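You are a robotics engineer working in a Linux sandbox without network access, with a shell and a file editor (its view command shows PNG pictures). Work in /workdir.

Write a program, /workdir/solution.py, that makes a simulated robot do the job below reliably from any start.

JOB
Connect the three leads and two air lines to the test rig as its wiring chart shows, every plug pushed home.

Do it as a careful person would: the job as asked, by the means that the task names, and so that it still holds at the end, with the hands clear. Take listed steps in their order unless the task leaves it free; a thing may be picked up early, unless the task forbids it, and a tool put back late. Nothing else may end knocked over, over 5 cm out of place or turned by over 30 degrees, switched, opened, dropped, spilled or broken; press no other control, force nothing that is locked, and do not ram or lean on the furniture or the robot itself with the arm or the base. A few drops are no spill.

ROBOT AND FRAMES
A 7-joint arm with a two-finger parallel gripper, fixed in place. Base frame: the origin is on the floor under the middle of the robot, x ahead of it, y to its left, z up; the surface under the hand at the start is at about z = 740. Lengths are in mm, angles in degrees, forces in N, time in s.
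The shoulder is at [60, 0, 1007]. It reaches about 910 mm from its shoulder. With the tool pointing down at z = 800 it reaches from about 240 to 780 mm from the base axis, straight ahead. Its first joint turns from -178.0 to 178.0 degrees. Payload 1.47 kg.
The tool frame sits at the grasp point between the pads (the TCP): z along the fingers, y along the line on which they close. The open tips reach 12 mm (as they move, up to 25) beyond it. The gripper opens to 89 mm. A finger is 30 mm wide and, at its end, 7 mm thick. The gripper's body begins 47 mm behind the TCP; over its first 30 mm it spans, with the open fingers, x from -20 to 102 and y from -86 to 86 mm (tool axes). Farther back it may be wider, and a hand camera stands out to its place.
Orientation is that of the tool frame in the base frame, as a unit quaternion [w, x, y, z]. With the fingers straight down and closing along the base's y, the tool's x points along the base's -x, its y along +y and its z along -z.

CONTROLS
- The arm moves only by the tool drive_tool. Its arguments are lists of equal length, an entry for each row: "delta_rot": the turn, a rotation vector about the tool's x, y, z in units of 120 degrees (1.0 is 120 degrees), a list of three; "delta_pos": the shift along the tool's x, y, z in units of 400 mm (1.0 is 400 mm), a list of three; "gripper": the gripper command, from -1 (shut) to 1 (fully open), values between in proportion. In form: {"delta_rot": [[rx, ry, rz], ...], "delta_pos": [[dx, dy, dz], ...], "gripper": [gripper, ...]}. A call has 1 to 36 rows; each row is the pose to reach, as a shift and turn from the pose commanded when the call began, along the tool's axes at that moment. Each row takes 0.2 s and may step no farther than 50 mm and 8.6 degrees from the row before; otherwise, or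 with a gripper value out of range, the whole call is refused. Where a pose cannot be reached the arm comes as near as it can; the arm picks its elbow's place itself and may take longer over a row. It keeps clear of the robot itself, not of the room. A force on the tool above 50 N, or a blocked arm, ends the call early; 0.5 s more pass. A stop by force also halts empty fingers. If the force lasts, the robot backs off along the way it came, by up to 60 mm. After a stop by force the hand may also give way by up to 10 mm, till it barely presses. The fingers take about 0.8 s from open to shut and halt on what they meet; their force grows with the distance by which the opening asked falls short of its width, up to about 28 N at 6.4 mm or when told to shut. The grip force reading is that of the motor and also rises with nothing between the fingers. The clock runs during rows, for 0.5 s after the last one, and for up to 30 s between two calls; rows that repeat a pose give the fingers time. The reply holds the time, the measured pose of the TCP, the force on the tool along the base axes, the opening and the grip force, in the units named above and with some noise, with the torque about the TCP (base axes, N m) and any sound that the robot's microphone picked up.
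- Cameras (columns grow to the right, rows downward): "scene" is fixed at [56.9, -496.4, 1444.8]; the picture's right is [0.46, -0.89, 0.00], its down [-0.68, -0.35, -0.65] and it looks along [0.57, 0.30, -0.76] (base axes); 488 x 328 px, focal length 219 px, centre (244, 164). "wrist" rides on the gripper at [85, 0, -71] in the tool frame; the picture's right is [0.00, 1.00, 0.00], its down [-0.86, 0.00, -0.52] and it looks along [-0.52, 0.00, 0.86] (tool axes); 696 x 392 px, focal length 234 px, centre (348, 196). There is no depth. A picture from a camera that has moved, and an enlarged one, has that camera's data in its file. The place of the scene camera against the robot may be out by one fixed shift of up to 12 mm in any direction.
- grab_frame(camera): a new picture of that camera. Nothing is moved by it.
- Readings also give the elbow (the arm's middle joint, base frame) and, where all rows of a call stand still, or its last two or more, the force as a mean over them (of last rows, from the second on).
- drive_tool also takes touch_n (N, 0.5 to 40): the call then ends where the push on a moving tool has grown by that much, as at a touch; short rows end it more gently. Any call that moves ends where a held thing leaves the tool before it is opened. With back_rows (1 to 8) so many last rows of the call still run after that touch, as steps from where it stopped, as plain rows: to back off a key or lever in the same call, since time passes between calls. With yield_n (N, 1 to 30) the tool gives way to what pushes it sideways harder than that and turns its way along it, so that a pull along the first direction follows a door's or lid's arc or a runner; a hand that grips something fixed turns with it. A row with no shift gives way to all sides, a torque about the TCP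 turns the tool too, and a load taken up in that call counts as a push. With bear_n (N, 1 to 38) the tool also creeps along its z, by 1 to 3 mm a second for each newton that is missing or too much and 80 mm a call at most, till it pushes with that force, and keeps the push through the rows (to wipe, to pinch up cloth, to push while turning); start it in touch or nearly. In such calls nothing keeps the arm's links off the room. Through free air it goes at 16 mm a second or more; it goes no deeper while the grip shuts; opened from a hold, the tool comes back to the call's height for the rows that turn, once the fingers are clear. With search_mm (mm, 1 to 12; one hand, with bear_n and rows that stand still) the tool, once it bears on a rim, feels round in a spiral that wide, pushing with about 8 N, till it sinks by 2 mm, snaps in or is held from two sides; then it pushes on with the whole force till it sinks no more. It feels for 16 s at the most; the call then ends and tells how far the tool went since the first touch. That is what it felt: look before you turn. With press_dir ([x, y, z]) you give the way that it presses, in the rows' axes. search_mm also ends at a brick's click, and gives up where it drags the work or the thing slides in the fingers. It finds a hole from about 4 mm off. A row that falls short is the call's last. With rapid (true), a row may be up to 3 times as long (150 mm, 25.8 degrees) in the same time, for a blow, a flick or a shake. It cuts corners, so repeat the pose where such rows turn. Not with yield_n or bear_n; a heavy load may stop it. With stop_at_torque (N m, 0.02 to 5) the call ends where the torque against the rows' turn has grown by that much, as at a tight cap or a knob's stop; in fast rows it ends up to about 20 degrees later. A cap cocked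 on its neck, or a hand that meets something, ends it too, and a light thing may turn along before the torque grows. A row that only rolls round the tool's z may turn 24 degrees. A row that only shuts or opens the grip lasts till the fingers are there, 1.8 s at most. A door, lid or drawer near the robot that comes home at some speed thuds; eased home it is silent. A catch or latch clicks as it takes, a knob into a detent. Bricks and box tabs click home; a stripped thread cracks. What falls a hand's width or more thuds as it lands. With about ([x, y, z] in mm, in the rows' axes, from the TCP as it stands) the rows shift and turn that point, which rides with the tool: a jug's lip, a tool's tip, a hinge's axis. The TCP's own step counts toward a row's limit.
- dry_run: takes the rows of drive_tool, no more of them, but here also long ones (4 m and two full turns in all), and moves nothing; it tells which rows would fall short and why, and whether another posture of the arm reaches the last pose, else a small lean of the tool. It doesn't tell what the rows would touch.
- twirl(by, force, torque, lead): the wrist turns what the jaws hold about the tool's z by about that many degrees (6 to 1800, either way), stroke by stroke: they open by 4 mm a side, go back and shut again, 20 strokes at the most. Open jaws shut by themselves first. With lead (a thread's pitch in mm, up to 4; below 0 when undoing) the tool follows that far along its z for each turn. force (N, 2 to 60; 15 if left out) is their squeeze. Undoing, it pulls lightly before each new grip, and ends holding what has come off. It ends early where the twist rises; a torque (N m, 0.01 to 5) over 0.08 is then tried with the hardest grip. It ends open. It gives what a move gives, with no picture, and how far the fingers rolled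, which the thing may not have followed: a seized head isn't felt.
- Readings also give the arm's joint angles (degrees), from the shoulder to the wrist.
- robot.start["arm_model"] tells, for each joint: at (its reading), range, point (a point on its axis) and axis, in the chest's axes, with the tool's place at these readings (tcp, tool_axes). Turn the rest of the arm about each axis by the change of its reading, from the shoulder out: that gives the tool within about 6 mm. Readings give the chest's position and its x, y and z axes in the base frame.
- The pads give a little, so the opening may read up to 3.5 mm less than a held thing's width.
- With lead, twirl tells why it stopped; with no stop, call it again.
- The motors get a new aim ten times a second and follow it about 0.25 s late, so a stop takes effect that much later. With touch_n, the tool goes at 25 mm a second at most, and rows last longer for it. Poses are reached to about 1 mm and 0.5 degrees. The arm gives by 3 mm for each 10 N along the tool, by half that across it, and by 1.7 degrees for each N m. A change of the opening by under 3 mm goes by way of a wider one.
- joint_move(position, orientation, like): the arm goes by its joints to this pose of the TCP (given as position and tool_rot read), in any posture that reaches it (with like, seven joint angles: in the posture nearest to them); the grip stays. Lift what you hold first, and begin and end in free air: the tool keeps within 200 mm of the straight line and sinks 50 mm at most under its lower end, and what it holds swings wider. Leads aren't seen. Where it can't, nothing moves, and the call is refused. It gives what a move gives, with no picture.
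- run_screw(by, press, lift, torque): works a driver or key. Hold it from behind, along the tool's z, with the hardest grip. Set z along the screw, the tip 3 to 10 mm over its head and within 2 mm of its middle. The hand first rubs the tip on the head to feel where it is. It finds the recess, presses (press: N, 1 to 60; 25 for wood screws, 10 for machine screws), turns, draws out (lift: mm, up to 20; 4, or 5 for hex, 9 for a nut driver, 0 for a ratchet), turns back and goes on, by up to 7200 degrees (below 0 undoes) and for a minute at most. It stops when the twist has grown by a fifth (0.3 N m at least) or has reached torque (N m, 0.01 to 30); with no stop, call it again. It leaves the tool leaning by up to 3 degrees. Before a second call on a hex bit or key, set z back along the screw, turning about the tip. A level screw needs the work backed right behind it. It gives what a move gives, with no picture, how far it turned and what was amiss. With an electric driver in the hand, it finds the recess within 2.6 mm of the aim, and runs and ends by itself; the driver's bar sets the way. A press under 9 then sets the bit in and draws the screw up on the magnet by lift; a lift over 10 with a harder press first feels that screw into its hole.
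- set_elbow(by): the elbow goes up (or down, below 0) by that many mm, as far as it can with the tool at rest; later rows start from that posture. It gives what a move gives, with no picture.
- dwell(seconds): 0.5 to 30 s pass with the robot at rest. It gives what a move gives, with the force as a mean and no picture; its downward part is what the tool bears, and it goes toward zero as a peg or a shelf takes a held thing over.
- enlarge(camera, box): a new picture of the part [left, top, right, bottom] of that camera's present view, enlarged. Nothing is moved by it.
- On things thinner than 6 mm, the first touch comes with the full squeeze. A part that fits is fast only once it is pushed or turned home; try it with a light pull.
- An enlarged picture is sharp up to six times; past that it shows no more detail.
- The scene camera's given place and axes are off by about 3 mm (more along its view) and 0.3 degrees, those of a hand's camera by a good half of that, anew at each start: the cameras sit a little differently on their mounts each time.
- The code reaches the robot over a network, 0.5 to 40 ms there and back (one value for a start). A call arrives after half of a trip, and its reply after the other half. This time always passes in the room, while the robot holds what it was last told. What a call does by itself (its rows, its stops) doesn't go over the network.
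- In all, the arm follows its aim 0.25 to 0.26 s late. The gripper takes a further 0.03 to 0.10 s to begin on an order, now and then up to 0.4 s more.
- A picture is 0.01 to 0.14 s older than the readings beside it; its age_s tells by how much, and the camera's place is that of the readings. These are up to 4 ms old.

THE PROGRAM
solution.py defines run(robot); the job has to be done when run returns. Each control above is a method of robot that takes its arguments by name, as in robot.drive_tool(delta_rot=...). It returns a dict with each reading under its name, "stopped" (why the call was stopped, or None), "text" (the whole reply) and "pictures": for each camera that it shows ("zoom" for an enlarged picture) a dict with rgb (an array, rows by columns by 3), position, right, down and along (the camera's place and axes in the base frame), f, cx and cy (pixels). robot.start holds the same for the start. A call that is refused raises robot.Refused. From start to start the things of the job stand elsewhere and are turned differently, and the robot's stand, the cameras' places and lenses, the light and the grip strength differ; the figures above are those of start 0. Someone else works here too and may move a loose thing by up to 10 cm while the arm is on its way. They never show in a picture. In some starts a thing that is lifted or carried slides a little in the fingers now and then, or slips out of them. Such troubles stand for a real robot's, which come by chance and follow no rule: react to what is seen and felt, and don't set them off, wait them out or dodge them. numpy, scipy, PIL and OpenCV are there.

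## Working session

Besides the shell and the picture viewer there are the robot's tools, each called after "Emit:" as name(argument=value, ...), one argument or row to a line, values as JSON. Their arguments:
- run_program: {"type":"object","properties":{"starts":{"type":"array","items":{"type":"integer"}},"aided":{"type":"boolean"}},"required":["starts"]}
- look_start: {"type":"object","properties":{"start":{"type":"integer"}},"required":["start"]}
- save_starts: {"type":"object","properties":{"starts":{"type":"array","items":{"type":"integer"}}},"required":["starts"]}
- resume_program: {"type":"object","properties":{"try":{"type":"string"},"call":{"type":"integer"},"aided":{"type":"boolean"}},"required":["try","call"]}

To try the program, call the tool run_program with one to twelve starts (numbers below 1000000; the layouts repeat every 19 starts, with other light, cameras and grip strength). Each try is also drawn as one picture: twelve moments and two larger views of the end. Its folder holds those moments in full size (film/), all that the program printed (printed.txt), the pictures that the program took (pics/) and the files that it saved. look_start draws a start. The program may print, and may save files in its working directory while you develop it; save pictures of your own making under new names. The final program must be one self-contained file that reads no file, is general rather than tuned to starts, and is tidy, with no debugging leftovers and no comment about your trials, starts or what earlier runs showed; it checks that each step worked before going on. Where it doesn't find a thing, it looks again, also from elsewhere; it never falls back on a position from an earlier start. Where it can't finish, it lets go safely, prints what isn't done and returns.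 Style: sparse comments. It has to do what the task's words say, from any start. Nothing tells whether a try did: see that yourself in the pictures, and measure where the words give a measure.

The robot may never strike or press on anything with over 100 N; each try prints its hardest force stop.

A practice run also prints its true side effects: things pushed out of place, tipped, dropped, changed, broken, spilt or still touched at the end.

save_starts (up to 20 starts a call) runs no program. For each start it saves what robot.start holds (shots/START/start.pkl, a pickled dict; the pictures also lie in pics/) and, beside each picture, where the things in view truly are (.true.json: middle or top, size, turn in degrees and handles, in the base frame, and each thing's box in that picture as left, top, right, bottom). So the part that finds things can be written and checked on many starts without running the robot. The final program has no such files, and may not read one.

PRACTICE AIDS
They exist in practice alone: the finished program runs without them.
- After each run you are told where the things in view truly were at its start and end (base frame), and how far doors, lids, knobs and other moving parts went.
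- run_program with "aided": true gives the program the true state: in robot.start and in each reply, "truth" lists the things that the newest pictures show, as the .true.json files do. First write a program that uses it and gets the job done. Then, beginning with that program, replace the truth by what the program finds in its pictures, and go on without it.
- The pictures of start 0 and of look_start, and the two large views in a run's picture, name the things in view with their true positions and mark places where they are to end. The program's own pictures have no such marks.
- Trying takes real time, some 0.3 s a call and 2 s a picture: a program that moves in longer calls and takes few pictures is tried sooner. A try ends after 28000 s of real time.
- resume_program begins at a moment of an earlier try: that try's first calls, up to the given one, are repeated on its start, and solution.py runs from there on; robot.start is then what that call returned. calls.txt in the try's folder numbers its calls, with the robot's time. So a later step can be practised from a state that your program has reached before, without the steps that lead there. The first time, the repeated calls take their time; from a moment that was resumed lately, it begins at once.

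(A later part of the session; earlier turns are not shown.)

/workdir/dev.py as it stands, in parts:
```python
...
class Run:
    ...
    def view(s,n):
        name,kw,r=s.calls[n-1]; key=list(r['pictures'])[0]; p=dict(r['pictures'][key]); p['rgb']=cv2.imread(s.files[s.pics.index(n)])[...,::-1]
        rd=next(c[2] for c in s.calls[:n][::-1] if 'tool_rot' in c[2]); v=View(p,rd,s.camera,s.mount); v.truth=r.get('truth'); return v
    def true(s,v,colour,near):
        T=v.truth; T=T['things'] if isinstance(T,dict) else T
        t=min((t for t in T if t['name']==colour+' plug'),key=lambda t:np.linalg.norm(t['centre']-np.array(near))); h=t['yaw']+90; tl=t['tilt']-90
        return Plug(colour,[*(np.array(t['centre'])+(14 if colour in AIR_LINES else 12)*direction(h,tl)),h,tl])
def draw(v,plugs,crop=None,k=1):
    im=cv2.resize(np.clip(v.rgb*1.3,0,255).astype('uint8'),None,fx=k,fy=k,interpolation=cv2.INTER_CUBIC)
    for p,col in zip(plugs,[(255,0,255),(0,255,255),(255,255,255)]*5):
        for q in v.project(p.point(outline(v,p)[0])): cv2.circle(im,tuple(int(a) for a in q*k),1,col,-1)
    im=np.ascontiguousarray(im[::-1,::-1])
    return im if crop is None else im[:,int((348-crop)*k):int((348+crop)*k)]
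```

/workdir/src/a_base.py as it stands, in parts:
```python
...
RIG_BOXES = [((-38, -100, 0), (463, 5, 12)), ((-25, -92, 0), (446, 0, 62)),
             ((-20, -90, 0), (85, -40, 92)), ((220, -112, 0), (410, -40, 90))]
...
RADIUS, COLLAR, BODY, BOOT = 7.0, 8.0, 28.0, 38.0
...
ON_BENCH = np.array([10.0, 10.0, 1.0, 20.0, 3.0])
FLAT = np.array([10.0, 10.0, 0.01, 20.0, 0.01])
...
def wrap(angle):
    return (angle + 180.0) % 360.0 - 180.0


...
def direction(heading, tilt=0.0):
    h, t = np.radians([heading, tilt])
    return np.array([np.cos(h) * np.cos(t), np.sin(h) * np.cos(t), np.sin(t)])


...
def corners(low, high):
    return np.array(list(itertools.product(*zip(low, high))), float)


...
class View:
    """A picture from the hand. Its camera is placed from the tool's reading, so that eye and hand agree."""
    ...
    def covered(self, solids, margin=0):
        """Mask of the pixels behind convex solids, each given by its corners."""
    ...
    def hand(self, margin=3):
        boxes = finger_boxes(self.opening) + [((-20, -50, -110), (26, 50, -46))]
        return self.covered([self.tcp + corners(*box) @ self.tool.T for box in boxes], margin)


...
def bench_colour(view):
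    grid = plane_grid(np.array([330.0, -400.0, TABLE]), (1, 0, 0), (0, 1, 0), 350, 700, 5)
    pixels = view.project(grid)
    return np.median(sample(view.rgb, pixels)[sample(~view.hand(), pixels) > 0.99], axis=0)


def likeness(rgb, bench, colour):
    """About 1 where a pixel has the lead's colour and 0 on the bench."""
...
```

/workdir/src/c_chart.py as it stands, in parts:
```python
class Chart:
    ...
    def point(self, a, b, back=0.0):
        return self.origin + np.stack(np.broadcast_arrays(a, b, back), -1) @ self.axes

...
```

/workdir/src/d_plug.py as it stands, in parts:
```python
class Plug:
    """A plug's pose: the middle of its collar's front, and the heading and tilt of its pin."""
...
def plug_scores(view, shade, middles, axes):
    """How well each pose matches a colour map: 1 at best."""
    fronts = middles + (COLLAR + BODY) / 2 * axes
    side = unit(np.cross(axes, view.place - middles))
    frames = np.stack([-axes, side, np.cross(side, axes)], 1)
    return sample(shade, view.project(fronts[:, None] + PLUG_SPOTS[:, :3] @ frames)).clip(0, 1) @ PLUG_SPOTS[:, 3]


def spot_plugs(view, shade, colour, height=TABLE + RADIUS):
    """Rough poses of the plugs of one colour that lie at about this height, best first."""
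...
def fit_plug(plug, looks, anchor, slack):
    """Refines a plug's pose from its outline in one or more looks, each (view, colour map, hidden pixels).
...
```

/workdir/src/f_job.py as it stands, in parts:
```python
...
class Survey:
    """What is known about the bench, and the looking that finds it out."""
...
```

View /workdir/v/s1001.png

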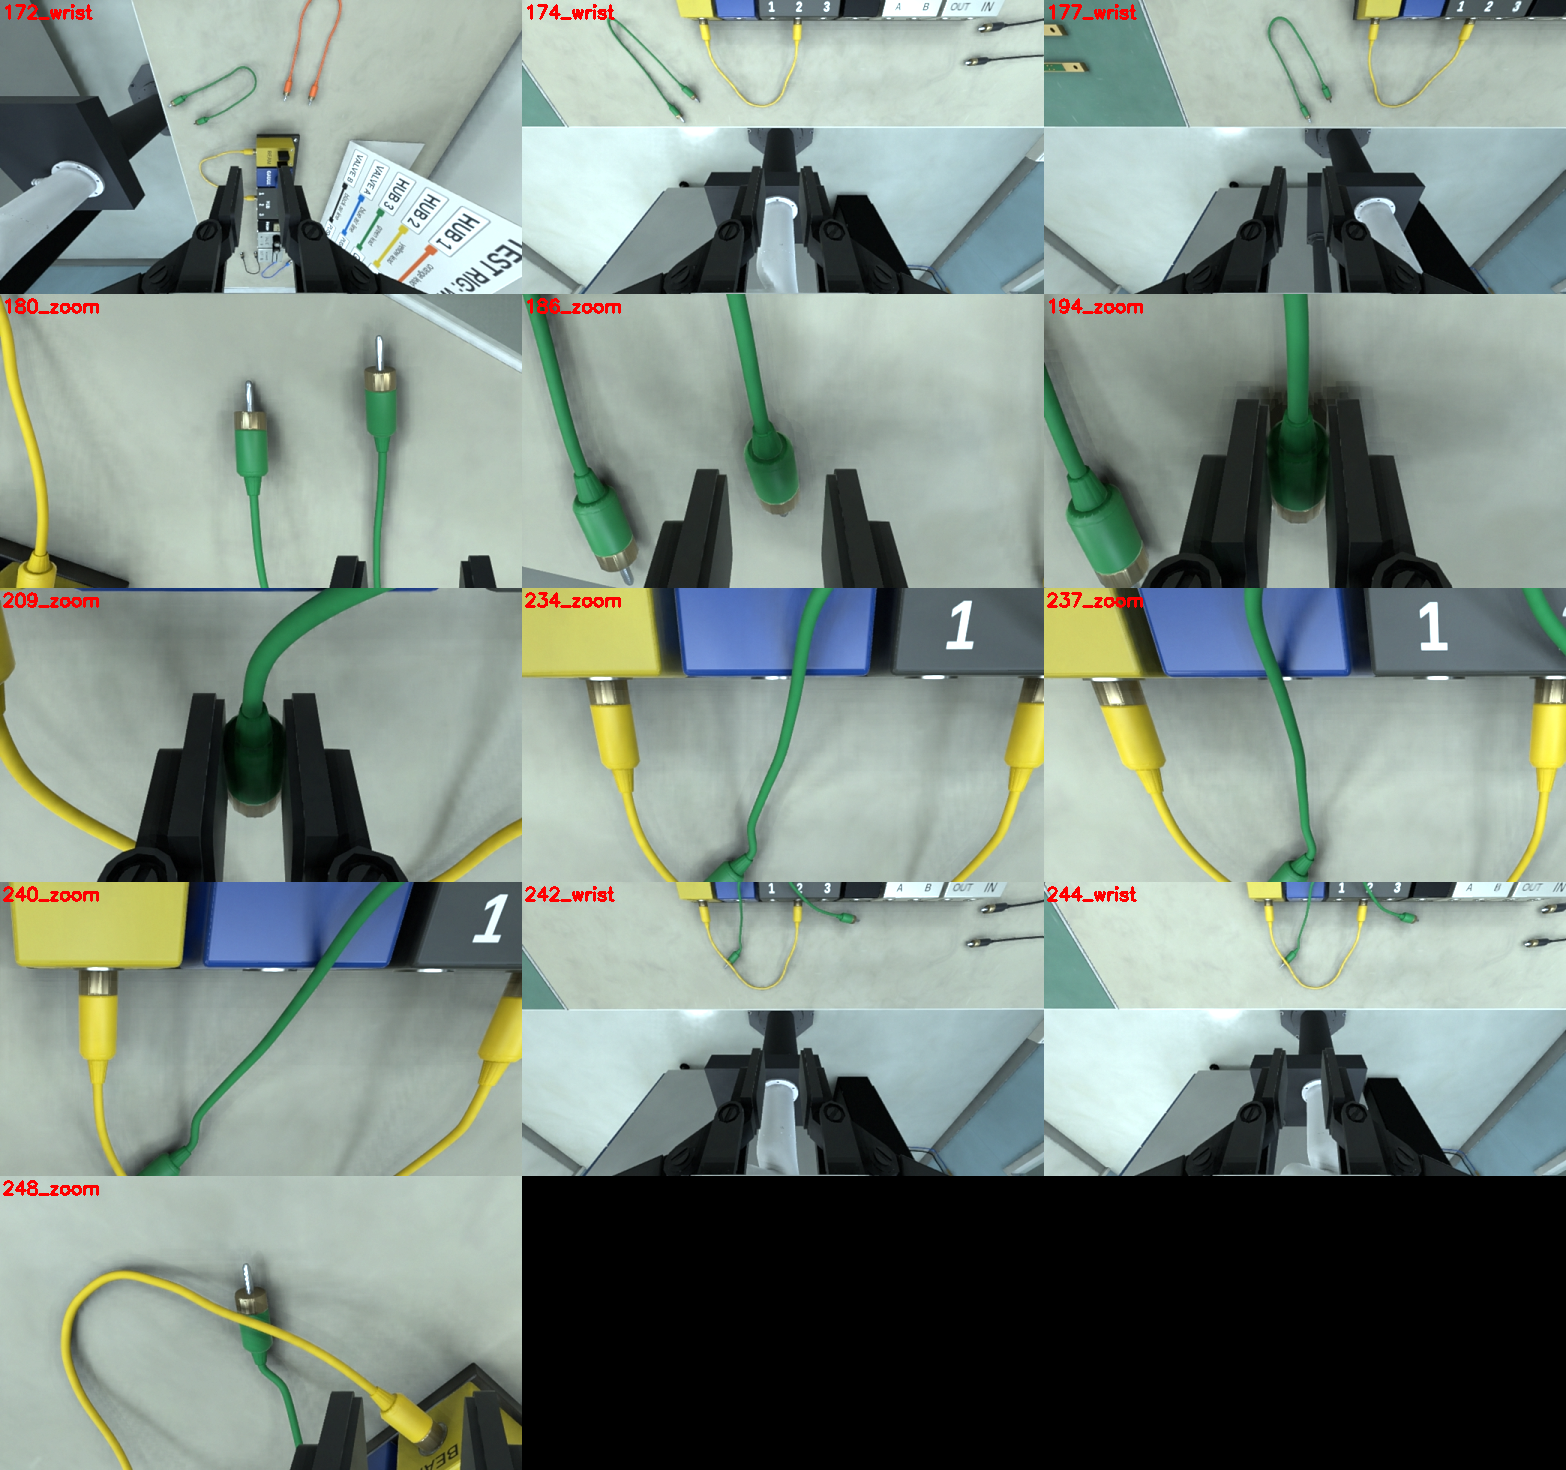

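```bash
cd /workdir; cat dev.py; cat src/z_debug.py; cat runs/018_start1001/pics/180_zoom.json; grep -n "DEBUG" src/*.py | cut -c1-200; cat ed.py
```

```text
import glob
for f in sorted(glob.glob('/workdir/src/[a-y]_*.py')): exec(compile(open(f).read(),f,'exec'))
from ut import ds, things, grid, sv
import pickle, time
np.set_printoptions(precision=2,suppress=True,linewidth=200)
def V(d,mount=None): return View(d,dict(position=d['p'],tool_rot=d['q'],grip_width=d['w']),mount)
class Run:
    def __init__(s,name):
        s.d='/workdir/runs/'+name; s.calls=pickle.load(open(s.d+'/calls.pkl','rb')); s.mount=np.zeros(6); s.rig=None
        import re
        for l in open(s.d+'/log.txt'):
            if l.split()[1]=='rig':
                x=[float(a) for a in re.findall(r'-?\d+\.\d*',l)]; s.rig=Rig(x[0],x[1],x[3],x[2]); s.mount=np.array(x[4:10])
        s.pics=[k+1 for k,c in enumerate(s.calls) if c[2]['pictures']]
        s.files=sorted(glob.glob(s.d+'/pics/*.png'),key=lambda f:int(f.split('/')[-1].split('_')[0]))[2:]
        n=s.pics[0]; p=list(s.calls[n-1][2]['pictures'].values())[0]; tcp,tool=measured_pose(next(c[2] for c in s.calls[:n][::-1] if 'tool_rot' in c[2]))
        s.camera=s.calls[0][2].get('camera') or ((p['position']-tcp)@tool,tool.T@Rotation.from_matrix(np.array([p[k] for k in ('right','down','along')]).T).as_matrix())
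        s.bench=bench_colour(s.view(s.pics[0]))
    def view(s,n):
        name,kw,r=s.calls[n-1]; key=list(r['pictures'])[0]; p=dict(r['pictures'][key]); p['rgb']=cv2.imread(s.files[s.pics.index(n)])[...,::-1]
        rd=next(c[2] for c in s.calls[:n][::-1] if 'tool_rot' in c[2]); v=View(p,rd,s.camera,s.mount); v.truth=r.get('truth'); return v
    def true(s,v,colour,near):
        T=v.truth; T=T['things'] if isinstance(T,dict) else T
        t=min((t for t in T if t['name']==colour+' plug'),key=lambda t:np.linalg.norm(t['centre']-np.array(near))); h=t['yaw']+90; tl=t['tilt']-90
        return Plug(colour,[*(np.array(t['centre'])+(14 if colour in AIR_LINES else 12)*direction(h,tl)),h,tl])
def draw(v,plugs,crop=None,k=1):
    im=cv2.resize(np.clip(v.rgb*1.3,0,255).astype('uint8'),None,fx=k,fy=k,interpolation=cv2.INTER_CUBIC)
    for p,col in zip(plugs,[(255,0,255),(0,255,255),(255,255,255)]*5):
        for q in v.project(p.point(outline(v,p)[0])): cv2.circle(im,tuple(int(a) for a in q*k),1,col,-1)
    im=np.ascontiguousarray(im[::-1,::-1])
    return im if crop is None else im[:,int((348-crop)*k):int((348+crop)*k)]


import pickle as _pk
np.set_printoptions(precision=1, suppress=True, linewidth=250)
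_P = [None]
DROP = 0.05
def _f(a):
    if isinstance(a, (float, np.floating)): return '%.2f' % a
    if isinstance(a, (list, tuple)): return '(' + ' '.join(_f(x) for x in a) + ')'
    return str(a)
def log(*a):
    with open('log.txt', 'a') as f: f.write('%3d ' % len(_P[0].calls) + ' '.join(_f(x) for x in a) + '\n')
def tb(e):
    import traceback
    return '' if isinstance(e, Trouble) else traceback.format_exc()
def extra(hand):
    return [l for l in hand.reading['text'].split('\n') if l.split(':')[0] not in ('t','position','tool_rot','ft_force','ft_torque','grip_width','finger_force','joint angles','elbow','chest position','chest axes',"joints allow a turn about the tool's z of")]
def truth(robot, plug, turn=None, both=False):
    if both and 'truth' in robot.robot.start: robot.grab_frame(camera='scene')
    T = robot.truth
    if not T: return ''
    T = T['things'] if isinstance(T, dict) else T
    T = [t for t in T if t['name'] == plug.colour + ' plug']
    if not T: return ''
    if both: return [(np.array(t['centre']), t['yaw'] + 90, t['tilt']) for t in T]
    c = plug.front - (14 if plug.colour in AIR_LINES else 12) * plug.axis
    t = min(T, key=lambda t: np.linalg.norm(t['centre'] - c))
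    e = t['centre'] - c
    return 'TRUE', e if turn is None else e @ turn, wrap(t['yaw'] + 90 - plug.heading), t['tilt']
class Proxy:
    def __init__(s, robot):
        s.robot, s.calls, s.truth = robot, [], None; s.start = robot.start; s.Refused = robot.Refused; _P[0] = s
        s.rng = np.random.default_rng(int(abs(sum(robot.start['position'])) * 10 + robot.start['pictures']['wrist']['rgb'].sum() % 1000)); s.drops = 0
    def __getattr__(s, name):
        def call(**kw):
            import sys
            callers = [sys._getframe(k).f_code.co_name for k in (3, 4)] if name == 'drive_tool' and sys._getframe(1).f_code.co_name == 'drive' else ['', '']
            if DROP and callers[0] == 'carry' and callers[1] != 'relay' and s.rng.random() < DROP and s.drops < 5:
                s.drops += 1
                k = s.rng.integers(1, len(kw['gripper']) + 1)
                o = s.robot.drive_tool(**{a: b[:k] if isinstance(b, list) else b for a, b in kw.items()})
                s.robot.drive_tool(delta_pos=[[0, 0, 0]] * 3, delta_rot=[[0, 0, 0]] * 3, gripper=[-0.5] * 3)
                o = s.robot.drive_tool(delta_pos=[[0, 0, 0]] * 3, delta_rot=[[0, 0, 0]] * 3, gripper=[-1] * 3)
                o['stopped'] = 'injected'
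                log('  INJECTED DROP', callers[1], o['position'], o['grip_width'])
            else:
                o = getattr(s.robot, name)(**kw)
            if o.get('truth') and o.get('pictures'): s.truth = o['truth']
            r = {k: v for k, v in o.items() if k != 'pictures'}
            r['pictures'] = {k: {a: b for a, b in p.items() if a != 'rgb'} for k, p in (o.get('pictures') or {}).items()}
            s.calls.append((name, kw, r))
            if 'left the' in o['text'] or 'slid' in o['text']: log('  !! SLIP', o['position'], o['grip_width'], o['stopped'])
            if o.get('stopped') and 'touch_n' not in kw and 'bear_n' not in kw or 'short by' in o['text'] or 'heard' in o['text'] and 'snap' not in o['text']:
                log('  !!', name, o['position'], o['joint angles'], [l for l in o['text'].split('\n') if 'short' in l or 'heard' in l or 'stopped' in l])
            if len(s.calls) % 100 == 0: s.save()
            return o
        return call
    def save(s): _pk.dump(s.calls, open('calls.pkl', 'wb'))
{"position": [326.6, 204.3, 947.9], "right": [-0.4686, 0.8834, 0.0], "down": [0.7558, 0.4008, 0.5178], "along": [0.4574, 0.2427, -0.8555], "f": 602.5, "cx": 554.2, "cy": 283.6, "age_s": 0.039}src/e_hand.py:113:            log("  straighten", joints, self.reading["joint angles"])  # DEBUG
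src/f_job.py:90:            log("chart", self.chart.pose, wiring)  # DEBUG
src/f_job.py:111:                log("rig", rig.origin, rig.heading, mount, len(rings), len(good), np.median(misses))  # DEBUG
src/f_job.py:165:                    log("  cross", a, b, lies_over(close, *shades, points), lies_over(close, *shades[::-1], points))  # DEBUG
src/f_job.py:168:                log("lead", colour, costs)  # DEBUG
src/f_job.py:224:                log("  option", colour, self.rig.local(plug.middle), plug.heading, plug.score, options[-1][0], side)  # DEBUG
src/f_job.py:241:        log("  hover", plug.pose, plug.score, [p.score for p in near])  # DEBUG
src/f_job.py:254:        log("  close", plug.pose, plug.score, truth(self.robot, plug), pose[4:], room, turn)  # DEBUG
src/f_job.py:271:        log("   socket", name, s - SOCKETS[name], gap, seen.pose[3:], seen.score, truth(self.robot, starts[0]))  # DEBUG
src/g_job.py:39:                    log("  slide in", offset, hand.position - start)  # DEBUG
src/g_job.py:53:        log("  gripped", hand.width, self.held.pose)  # DEBUG
src/g_job.py:68:        log("  held", slide, (seen.front - expected.front) @ hand.turn, seen.pose[3:] - expected.pose[3:], seen.score,  # DEBUG
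src/g_job.py:69:            truth(self.robot, expected, hand.turn), hand.width)  # DEBUG
src/g_job.py:100:        log("  plan", [(p[0], p[1], self.rig.local(p[2])) for p in plans], side)  # DEBUG
src/g_job.py:163:        log("  press", rocking, list(options), self.gap(), hand.force, extra(hand))  # DEBUG
src/g_job.py:175:        log("  push", self.gap(), hand.force, extra(hand))  # DEBUG
src/g_job.py:193:                log("  pull", self.gap(), hand.force)  # DEBUG
src/g_job.py:272:        log("  pinched", hand.width, hand.position, heading)  # DEBUG
src/g_job.py:292:        log("relay", colour, self.rig.local(middle), heading, length, self.rig.local(place), turn)  # DEBUG
src/g_job.py:310:            log("  hold", cost, hold)  # DEBUG
src/g_job.py:315:        log("plug", colour, self.rig.local(plug.middle), plug.heading)  # DEBUG
src/g_job.py:363:            log("TROUBLE", trouble, self.hand.width, extra(self.hand), tb(trouble))  # DEBUG
src/g_job.py:408:    robot = Proxy(robot)  # DEBUG
src/g_job.py:415:    robot.calls[0][2]["camera"] = job.hand.camera  # DEBUG
src/g_job.py:416:    robot.save()  # DEBUG
def sub(p,*pairs):
    s=open(p).read()
    for a,b in pairs:
        assert s.count(a)==1,(p,a,s.count(a))
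        s=s.replace(a,b)
    open(p,'w').write(s)
def cut(p,a,b,new):
    s=open(p).read(); i=s.index(a); j=s.index(b,i) if b else len(s); open(p,'w').write(s[:i]+new+s[j:])
```

```bash
cd /workdir && cat > t_flip.py <<'E'
from dev import *
import json
def load(f,opening=24.0):
    j=json.load(open(f[:-4]+'.json')); j['rgb']=cv2.imread(f)[...,::-1]
    axes=Rotation.from_matrix(np.array([j[k] for k in ('right','down','along')]).T).as_matrix()
    cam=(np.array([85.,0,-71]),Rotation.from_matrix(np.array([[0,1,0],[-.856,0,-.517],[-.517,0,.856]]).T).as_matrix())
    tool=axes@cam[1].T; tcp=np.array(j['position'])-tool@cam[0]
    x,y,z,w=Rotation.from_matrix(tool).as_quat()
    return View(j,dict(position=tcp,tool_rot=[w,x,y,z],grip_width=opening),cam,np.zeros(6))
if __name__=='__main__':
    d='runs/018_start1001/pics/'
    fs=sorted(glob.glob(d+'*wrist.png')); bench=bench_colour(load(fs[1],89))
    def look(n): 
        v=load(glob.glob(d+'%03d_*.png'%n)[0]); h=v.hand(2); return v,likeness(v.rgb,bench,'green')*~h,h
    for n in (177,180,186):
        L=look(n); ps=spot_plugs(L[0],L[1],'green'); print(n,[(p.pose,round(p.score,2)) for p in ps])
    L=look(180); rough=min(spot_plugs(L[0],L[1],'green'),key=lambda p:np.linalg.norm(p.middle[:2]-(438,197)))
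    L2=look(186); ims=[]
    for turn, slide in itertools.product((0, 180), (0, -5, 5)):
        front = rough.middle + ((COLLAR + BODY) / 2 + slide) * direction(rough.heading + turn)
        start = Plug(rough.colour, [*front, rough.heading + turn, 0])
        f=fit_plug(start, [L], start.pose, ON_BENCH); g=fit_plug(f,[L,L2],np.array([*f.front[:2],747,f.pose[3],0]),ON_BENCH)
        print(turn,slide,f.pose,round(f.score,2),plug_scores(L[0],L[1],f.middle[None],f.axis[None]),'| both',g.pose,round(g.score,2),round(fit_plug(g,[L2],g.pose,FLAT).score,2),plug_scores(L2[0],L2[1],g.middle[None],g.axis[None]))
        ims.append(draw(L[0],[f],150))
    cv2.imwrite('v/a.png',np.vstack([np.hstack(ims[:3]),np.hstack(ims[3:])])[...,::-1])
E
python t_flip.py
```

```text
177 [(array([419.61, 169.05, 747.  , 208.  ,   0.  ]), np.float64(0.84)), (array([379.11, 215.55, 747.  , 208.  ,   0.  ]), np.float64(0.74))]
180 [(array([379.11, 214.05, 747.  , 208.  ,   0.  ]), np.float64(0.99)), (array([423.09, 169.84, 747.  , 200.  ,   0.  ]), np.float64(0.97))]
186 [(array([418.11, 170.55, 747.  , 208.  ,   0.  ]), np.float64(0.98)), (array([376.11, 215.55, 747.  , 208.  ,   0.  ]), np.float64(0.96))]
0 0 [ 423.7   169.2   747.31 -158.33   -3.46] 0.53 [0.97] | both [ 421.8   170.67  751.98 -154.16  -18.92] 0.67 0.79 [0.77]
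0 -5 [ 423.81  168.81  747.25 -156.89   -3.55] 0.55 [0.97] | both [ 421.83  170.7   751.89 -154.48  -18.43] 0.6 0.79 [0.78]
0 5 [ 423.55  169.05  747.35 -157.94   -3.49] 0.52 [0.97] | both [ 421.82  170.65  751.99 -153.94  -19.23] 0.7 0.79 [0.77]
180 0 [460.77 183.19 747.57  20.23  -0.99] 0.56 [0.28] | both [460.6  183.54 747.71  21.51  -0.34] 0.32 0.34 [0.31]
180 -5 [460.7  183.17 747.67  19.96  -1.11] 0.61 [0.27] | both [460.58 183.67 747.7   21.9   -0.49] 0.32 0.34 [0.32]
180 5 [460.7  183.31 747.56  20.6   -0.95] 0.58 [0.31] | both [460.09 183.09 748.3   19.53  -2.25] 0.34 0.35 [0.39]
```

View /workdir/v/a.png

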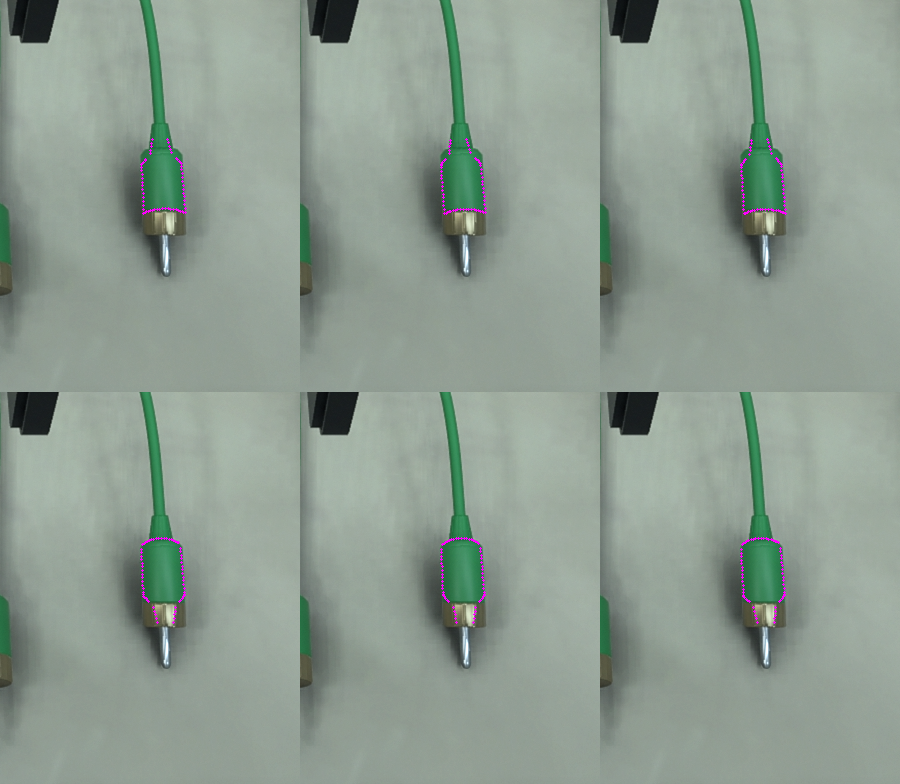

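```bash
cd /workdir && nproc && cat > t_flip2.py <<'E'
from dev import *
import re,os,sys
from multiprocessing import Pool
cv2.setNumThreads(1)
def work(name):
    R=Run(name); out=[]; colour=None
    S=Survey.__new__(Survey); S.rig=R.rig; S.bench=R.bench; S.seated=set()
    for l in open(R.d+'/log.txt'):
        w=l.split()
        if len(w)>2 and w[1]=='plug': colour=w[2]
        if len(w)>2 and w[1]=='hover':
            n=int(w[0]); x=[float(a) for a in re.findall(r'-?\d+\.\d*',l)][:5]; seen=Plug(colour,x)
            v=R.view(n)
            try: t=R.true(v,colour,seen.middle)
            except Exception: continue
            if np.linalg.norm(t.middle-seen.middle)>20: continue
            h=v.hand(2)|v.covered([R.rig.point(corners(*b)) for b in RIG_BOXES],1); L=(v,likeness(v.rgb,R.bench,colour)*~h,h)
            near=[p for p in spot_plugs(v,L[1],colour) if np.linalg.norm(p.middle-seen.middle)<30]
            if not near: out.append((name,n,colour,t.pose,None)); continue
            rough=min(near,key=lambda p:np.linalg.norm(p.middle-seen.middle)-40*p.score)
            fits=[]
            for turn,(slide,tilt) in itertools.product((0,180),((0,0),(-5,0),(5,0),(0,-15))):
                front=rough.middle+((COLLAR+BODY)/2+slide)*direction(rough.heading+turn)
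                st=Plug(colour,[*front,rough.heading+turn,tilt]); f=fit_plug(st,[L],st.pose,ON_BENCH)
                fits.append((abs(wrap(f.heading-t.heading))<60,tilt,f.score,float(plug_scores(v,L[1],f.middle[None],f.axis[None])[0]),np.linalg.norm((f.middle-t.middle)[:2]),f.tilt))
            out.append((name,n,colour,t.pose,np.array(fits)))
    return out
names=[os.path.basename(d) for d in sorted(glob.glob('runs/01[4-7]_start*')) if os.path.exists(d+'/calls.pkl')]
with Pool(os.cpu_count()) as p: res=sum(p.map(work,names,1),[])
pickle.dump(res,open('flip.pkl','wb')); print(len(res))
E
time OMP_NUM_THREADS=1 OPENBLAS_NUM_THREADS=1 python t_flip2.py
```

```text
2
448
real	1m26.261s
user	2m43.397s
sys	0m4.991s
```

```bash
cd /workdir && python - <<'E'
import pickle,numpy as np
np.set_printoptions(precision=2,suppress=True,linewidth=200)
res=pickle.load(open('flip.pkl','rb'))
print('no rough',[(r[0],r[1],r[2]) for r in res if r[4] is None])
res=[r for r in res if r[4] is not None]
for label,tilted,w in (('old',0,0),('sum',0,1),('sum+tilt',1,1)):
    m=[];low=0
    for name,n,c,t,F in res:
        F=F if tilted else F[F[:,1]==0]
        v=F[:,2]+w*F[:,3]; good=F[:,0]>0
        m.append((v[good].max(initial=-1)-v[~good].max(initial=-1),name,n,c,round(t[4],1),round(F[v.argmax(),2],2),round(F[v.argmax(),4],1),round(F[v.argmax(),5],1)))
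    m.sort(); print(label,'wrong',sum(x[0]<0 for x in m),'of',len(m),'low',sum(x[5]<0.45 for x in m))
    for x in m[:7]: print('   %.2f'%x[0],*x[1:])
print('tilted:')
for name,n,c,t,F in res:
    if abs(t[4])>7: print(name,n,c,round(t[4],1),round(t[2],1),F[:,2],F[:,3])
E
```

```text
no rough []
old wrong 82 of 448 low 0
   -1.99 016_start310 369 orange -7.0 0.99 9.8 -6.6
   -1.64 015_start203 141 green -22.0 0.64 10.3 -0.8
   -0.47 016_start306 600 blue 2.0 0.97 7.9 1.6
   -0.46 015_start201 296 orange 0.0 1.0 11.9 -0.4
   -0.46 016_start310 118 green 8.0 0.95 14.1 4.3
   -0.46 017_start306 122 green 8.0 0.94 14.5 5.6
   -0.45 014_start5 327 black 2.0 0.97 10.2 1.7
sum wrong 83 of 448 low 0
   -2.86 016_start310 369 orange -7.0 0.99 9.8 -6.6
   -2.56 015_start203 141 green -22.0 0.62 7.9 -4.0
   -1.14 017_start317 173 green 0.0 0.94 11.4 -0.3
   -1.11 017_start306 122 green 8.0 0.94 14.6 5.7
   -1.11 016_start310 118 green 8.0 0.95 14.1 4.3
   -1.10 017_start313 187 green 0.0 0.97 12.1 -0.9
   -1.10 015_start206 84 green 0.0 0.95 11.6 -0.0
sum+tilt wrong 83 of 448 low 0
   -2.92 015_start203 141 green -22.0 0.99 6.7 -19.8
   -2.86 016_start310 369 orange -7.0 0.99 9.7 -10.7
   -1.11 017_start306 122 green 8.0 0.94 14.6 5.7
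   -1.08 016_start310 118 green 8.0 0.95 14.1 4.3
   -1.08 015_start206 84 green 0.0 0.95 11.6 -0.0
   -1.07 015_start205 206 green 0.0 0.97 12.5 -0.5
   -1.07 016_start308 120 green 8.0 0.94 13.7 3.8
tilted:
015_start203 141 green -22.0 746.5 [0.62 0.62 0.62 0.99 0.64 0.62 0.64 0.68] [0.94 0.94 0.94 0.93 0.27 0.29 0.28 0.29]
016_start308 120 green 8.0 750.7 [0.94 0.94 0.89 0.65 0.5  0.48 0.5  0.52] [1.   1.   1.   0.88 0.37 0.37 0.36 0.34]
016_start310 118 green 8.0 750.7 [0.95 0.94 0.95 0.64 0.48 0.48 0.49 0.56] [0.99 0.99 0.99 0.87 0.32 0.33 0.35 0.3 ]
016_start310 387 orange -18.0 746.3 [0.7  0.7  0.64 1.   0.62 0.67 0.65 0.66] [0.85 0.86 0.87 0.86 0.3  0.23 0.28 0.27]
016_start310 611 orange -9.0 747.1 [0.88 0.94 0.93 0.97 0.63 0.65 0.63 0.72] [0.9  0.9  0.9  0.9  0.29 0.29 0.29 0.36]
017_start305 133 yellow 8.0 750.7 [0.95 0.95 0.95 0.5  0.53 0.55 0.54 0.62] [0.83 0.83 0.83 0.69 0.45 0.45 0.45 0.34]
017_start305 432 orange -21.0 746.7 [0.58 0.62 0.62 1.   0.65 0.66 0.66 0.62] [0.88 0.88 0.88 0.89 0.27 0.31 0.28 0.32]
017_start306 122 green 8.0 750.7 [0.94 0.94 0.92 0.58 0.48 0.48 0.46 0.4 ] [0.98 0.99 0.99 0.72 0.34 0.31 0.34 0.41]
017_start307 512 blue -9.0 746.8 [0.94 0.94 0.92 0.98 0.63 0.63 0.63 0.72] [0.98 0.98 0.97 0.98 0.35 0.36 0.35 0.33]
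017_start317 380 orange 8.0 750.7 [0.92 0.95 0.95 0.6  0.5  0.52 0.53 0.59] [0.88 0.88 0.88 0.78 0.32 0.31 0.37 0.3 ]
```

```bash
cd /workdir && python - <<'E'
import pickle,numpy as np
np.set_printoptions(precision=2,suppress=True,linewidth=200)
res=pickle.load(open('flip.pkl','rb'))
e=np.array([F[(F[:,2]+F[:,3]).argmax(),4] for *_,F in res]); print(np.histogram(e,np.arange(0,17,1))[0])
for label,tilted,w in (('old',0,0),('sum',0,1),('sum+tilt',1,1)):
    m=[]
    for name,n,c,t,F in res:
        flipped=np.median(F[:,4])>5.5
        F=F if tilted else F[F[:,1]==0]
        v=F[:,2]+w*F[:,3]; good=(F[:,0]>0)!=flipped
        m.append((v[good].max(initial=-1)-v[~good].max(initial=-1),name,n,c,round(t[4],1),round(F[v.argmax(),2],2),round(F[v.argmax(),4],1),round(F[v.argmax(),5],1)))
    m.sort(); print(label,'wrong',sum(x[0]<0 for x in m),'of',len(m),'lowest score',min(x[5] for x in m))
    for x in m[:7]: print('   %.2f'%x[0],*x[1:])
    print('  picked tilted start wrongly', [x[1:] for x in m if abs(x[7]-x[4])>8])
E
grep -n -A12 "^432 \|^141 " runs/017_start305/log.txt runs/015_start203/log.txt | cut -c1-230
```

```text
[278  74  13   0   0   0   5  11   6   2   3  30  19   5   2   0]
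old wrong 1 of 448 lowest score 0.64
   -0.04 017_start305 432 orange -21.0 0.66 14.2 -1.1
   0.03 016_start310 387 orange -18.0 0.7 2.0 -4.8
   0.19 016_start313 405 black 0.0 0.9 0.0 -0.0
   0.23 016_start306 125 green -6.0 0.7 0.9 -2.7
   0.23 015_start193 308 black 0.0 0.94 0.5 0.1
   0.24 016_start308 358 black 0.0 0.92 1.0 0.3
   0.24 014_start10 383 black 0.0 0.95 2.0 -0.3
  picked tilted start wrongly [('017_start305', 432, 'orange', np.float64(-21.0), np.float64(0.66), np.float64(14.2), np.float64(-1.1)), ('016_start310', 387, 'orange', np.float64(-18.0), np.float64(0.7), np.float64(2.0), np.float64(-4.8)), ('015_start203', 141, 'green', np.float64(-22.0), np.float64(0.64), np.float64(10.3), np.float64(-0.8))]
sum wrong 0 of 448 lowest score 0.62
   0.54 017_start305 432 orange -21.0 0.62 10.0 -3.4
   0.61 016_start313 97 yellow 0.0 0.98 0.6 0.1
   0.61 014_start9 81 yellow 0.0 1.0 0.9 0.6
   0.61 015_start197 42 yellow 0.0 0.98 0.6 0.3
   0.62 017_start311 46 yellow 0.0 0.98 0.5 1.0
   0.62 016_start310 387 orange -18.0 0.7 2.1 -4.5
   0.64 017_start313 102 yellow 0.0 1.0 0.8 0.9
  picked tilted start wrongly [('017_start305', 432, 'orange', np.float64(-21.0), np.float64(0.62), np.float64(10.0), np.float64(-3.4)), ('016_start310', 387, 'orange', np.float64(-18.0), np.float64(0.7), np.float64(2.1), np.float64(-4.5)), ('015_start203', 141, 'green', np.float64(-22.0), np.float64(0.62), np.float64(7.9), np.float64(-4.0))]
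sum+tilt wrong 0 of 448 lowest score 0.7
   0.61 016_start313 97 yellow 0.0 0.98 0.6 0.1
   0.61 014_start9 81 yellow 0.0 1.0 0.9 0.6
   0.61 015_start197 42 yellow 0.0 0.98 0.6 0.3
   0.62 017_start311 46 yellow 0.0 0.98 0.5 1.0
   0.64 017_start313 102 yellow 0.0 1.0 0.8 0.9
   0.69 014_start2 325 black 0.0 0.89 1.9 0.7
   0.69 016_start306 125 green -6.0 0.7 0.9 -2.7
  picked tilted start wrongly [('016_start313', 232, 'orange', np.float64(0.0), np.float64(1.0), np.float64(2.2), np.float64(-13.7)), ('017_start313', 226, 'orange', np.float64(0.0), np.float64(1.0), np.float64(2.6), np.float64(-13.5)), ('014_start9', 202, 'orange', np.float64(0.0), np.float64(1.0), np.float64(2.0), np.float64(-13.2)), ('014_start4', 372, 'blue', np.float64(0.0), np.float64(1.0), np.float64(2.6), np.float64(-13.8)), ('016_start308', 163, 'yellow', np.float64(0.0), np.float64(1.0), np.float64(2.4), np.float64(-13.2)), ('015_start205', 344, 'black', np.float64(0.0), np.float64(1.0), np.float64(2.2), np.float64(-13.2))]
runs/017_start305/log.txt:33:141   gripped 13.70 [-20.1   0.  -18.  180.    4.6]
runs/017_start305/log.txt-34-143   held -0.13 [ 1.  -0.3 -0.1] [0.  2.3] 0.93 (TRUE [-0.5 -0.2  0.6] -165.46 98) 13.70
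runs/017_start305/log.txt-35-152   held -0.08 [ 0.5 -0.1  0.6] [-0.1  3.1] 0.76 (TRUE [0.2 0.3 1.3] -173.45 94) 14.00
runs/017_start305/log.txt-36-157   push 4.33 [ 3.6  1.6 -3.7] (stopped in row 7: the force on the tool changed by as much as was asked; the commanded pose now lies on the row's line, as far along as the tool got)
runs/017_start305/log.txt-37-158   press 0.00 () -0.42 [-12.9  -0.1   2.7] (mean force: [-12.89, -0.07, 2.73] heard: snap)
runs/017_start305/log.txt-38-172    socket HUB 2 -0.49 -0.46 [-0.2  0.3] 0.93 (TRUE [0.5 0.  0.2] 179.99 90)
runs/017_start305/log.txt-39-174 lead green {'orange': np.float64(216.55114045310165), 'green': np.float64(44.350996073715685)}
runs/017_start305/log.txt-40-178   option green [-35.5  75.    7.2] -136.00 0.81 0.11 1.00
runs/017_start305/log.txt-41-178   option green [-64.  117.    7.2] -128.00 0.76 0.03 -1.00
runs/017_start305/log.txt-42-178 plug green [-64.  117.    7.2] -128.00
runs/017_start305/log.txt-43-178   plan ((68.00 GAUGE [240. 136.   2.]) (43.25 HUB 3 [ -0. 136.   2.])) -1.00
runs/017_start305/log.txt-44-181   hover [ 378.9  260.9  746.8 -129.1   -0.3] 0.92 (0.99)
runs/017_start305/log.txt-45-185   close [ 379.   260.9  746.4 -129.3   -0.5] 0.94 (TRUE [-0.6 -0.2  0.5] 0.28 90) [0. 0.] 51.29 180
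--
runs/017_start305/log.txt:121:432   hover [372.8 -28.7 747.5  76.2  -0.9] 0.68 (0.89)
runs/017_start305/log.txt-122-437   close [373.1 -30.  748.3  76.4  -3.8] 0.47 (TRUE [ -3.3 -13.3   1.9] -24.43 69) [0. 0.] 43.43 180
runs/017_start305/log.txt-123-442   gripped 14.00 [-20.8   0.  -20.5 180.   -4. ]
runs/017_start305/log.txt-124-444   held -1.03 [ 0.  -0.   0.9] [-0.1 -2.2] 0.48 (TRUE [13.5  0.1  1.9] -16.35 70) 14.00
runs/017_start305/log.txt-125-453   held -0.76 [-1.  -0.2  0.9] [ 0.2 -4.9] 0.42 (TRUE [13.5 -0.5  1.2] -18.11 66) 14.00
runs/017_start305/log.txt-126-458   push 1.33 [-4.5 -0.1 -1.4] (stopped in row 8: the force on the tool changed by as much as was asked; the commanded pose now lies on the row's line, as far along as the tool got)
runs/017_start305/log.txt-127-459   press 0.00 () -3.92 [-11.9  -1.   -2. ] (mean force: [-11.95, -1.02, -1.96])
runs/017_start305/log.txt-128-468   pull 1.39 [ 0.   0.1 -0.4]
runs/017_start305/log.txt-129-469 TROUBLE the plug did not go home 14.00 () 
runs/017_start305/log.txt-130-478    socket PROBE 0.00 -0.00 [0. 0.] 0.00 (TRUE [-90.5   0.  -28.8] -5.01 90)
runs/017_start305/log.txt-131-481    socket PROBE 0.00 -0.00 [0. 0.] 0.00 (TRUE [-90.5   0.  -28.8] -5.01 90)
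runs/017_start305/log.txt-132-484    socket PROBE 0.00 -0.00 [0. 0.] 0.00 (TRUE [-90.5   0.  -28.8] -5.01 90)
runs/017_start305/log.txt-133-486   option orange [243.5  99.    7.2] 176.00 0.83 0.03 0
--
runs/015_start203/log.txt:36:141   hover [ 424.5  183.3  747.3 -134.3   -4.2] 0.66 (0.96)
runs/015_start203/log.txt-37-145   close [ 424.9  182.8  748.9 -136.9  -12.8] 0.74 (TRUE [ 0.5  0.2 -0.6] -67.10 68) [0. 0.] 66.75 180
runs/015_start203/log.txt-38-150   gripped 14.10 [-21.2   0.  -24.7 180.  -12.9]
runs/015_start203/log.txt-39-152   held -0.39 [-0.2 -0.2 -0.2] [-0.1 -4.9] 0.88 (TRUE [ 1.2  0.6 -0.6] -65.07 69) 14.10
runs/015_start203/log.txt-40-165   held -0.39 [ 0.  -0.  -0.5] [-0.6 -5.3] 0.78 (TRUE [ 1.  -0.4 -0.6] -39.78 82) 14.10
runs/015_start203/log.txt-41-170   push 12.43 [-0.8  0.   0.5] (stopped in row 5: the force on the tool changed by as much as was asked; the commanded pose now lies on the row's line, as far along as the tool got)
runs/015_start203/log.txt-42-175   press 0.00 (search_mm) 5.18 [-7.4  0.1  1.3] (mean force: [-7.37, 0.05, 1.27] the tool went since the first touch: [7.4, -1.2, 5.4] stopped in row 8: it sank and bears again, or is held from two 
runs/015_start203/log.txt-43-176   press 0.00 () 5.07 [-14.7  -0.1   7.1] (mean force: [-14.67, -0.1, 7.13])
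runs/015_start203/log.txt-44-177   press 5.00 (about) 1.03 [-12.5   0.2   2.6] ()
runs/015_start203/log.txt-45-178   press 7.00 (about) -1.87 [-17.2  -1.2   3.4] (heard: snap)
runs/015_start203/log.txt-46-193    socket GAUGE 0.06 -0.36 [-0.1 -0.3] 1.00 (TRUE [ 0.6 -0.1 -0.2] -0.06 90)
runs/015_start203/log.txt-47-195   option green [232.  134.1   6.8] -88.00 0.77 0.05 0
runs/015_start203/log.txt-48-195 plug green [232.  134.1   6.8] -88.00
--
runs/015_start203/log.txt:110:432   hover [ 639.6 -414.1  746.9   63.6   -0. ] 0.97 (0.97)
runs/015_start203/log.txt-111-436   close [ 639.6 -414.1  747.4   63.4    0.4] 0.96 (TRUE [-0.3 -0.4 -0.3] 0.64 90) [-4.2  4.2] 14.21 180
runs/015_start203/log.txt-112-441   gripped 14.10 [-21.    0.  -23.8 180.   -4.1]
runs/015_start203/log.txt-113-443   held -0.52 [ 0.9  0.1 -0.2] [-0.8  0.2] 0.92 (TRUE [ 0.5 -0.2 -0.2] -1.47 90) 14.10
runs/015_start203/log.txt-114-457   held -0.28 [ 1.  -0.1 -0.7] [-0.2  0.2] 0.92 (TRUE [ 0.6  0.3 -0.2] -0.23 90) 14.10
runs/015_start203/log.txt-115-462   push 3.93 [ 1.7 -0.3 -0.5] (stopped in row 5: the force on the tool changed by as much as was asked; the commanded pose now lies on the row's line, as far along as the tool got)
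runs/015_start203/log.txt-116-463   press 0.00 () -0.56 [-12.6   2.2   6.4] (mean force: [-12.62, 2.16, 6.4] heard: snap)
runs/015_start203/log.txt-117-477    socket VALVE A -0.01 -0.12 [0.1 0.1] 0.97 (TRUE [ 0.4 -0.1 -0.2] -0.06 90)
runs/015_start203/log.txt-118-479   option blue [473.5 138.8   6.8] -72.00 0.80 0.04 0
runs/015_start203/log.txt-119-479 plug blue [473.5 138.8   6.8] -72.00
runs/015_start203/log.txt-120-482   hover [ 425.4 -378.1  747.   -70.    -0. ] 0.94 (0.99)
runs/015_start203/log.txt-121-486   close [ 425.2 -378.4  747.4  -70.2   -0. ] 0.95 (TRUE [-0.5  0.3 -0.4] 0.24 90) [0. 0.] 61.65 180
runs/015_start203/log.txt-122-491   gripped 13.60 [-21.    0.  -19.8 180.   -0.2]
```

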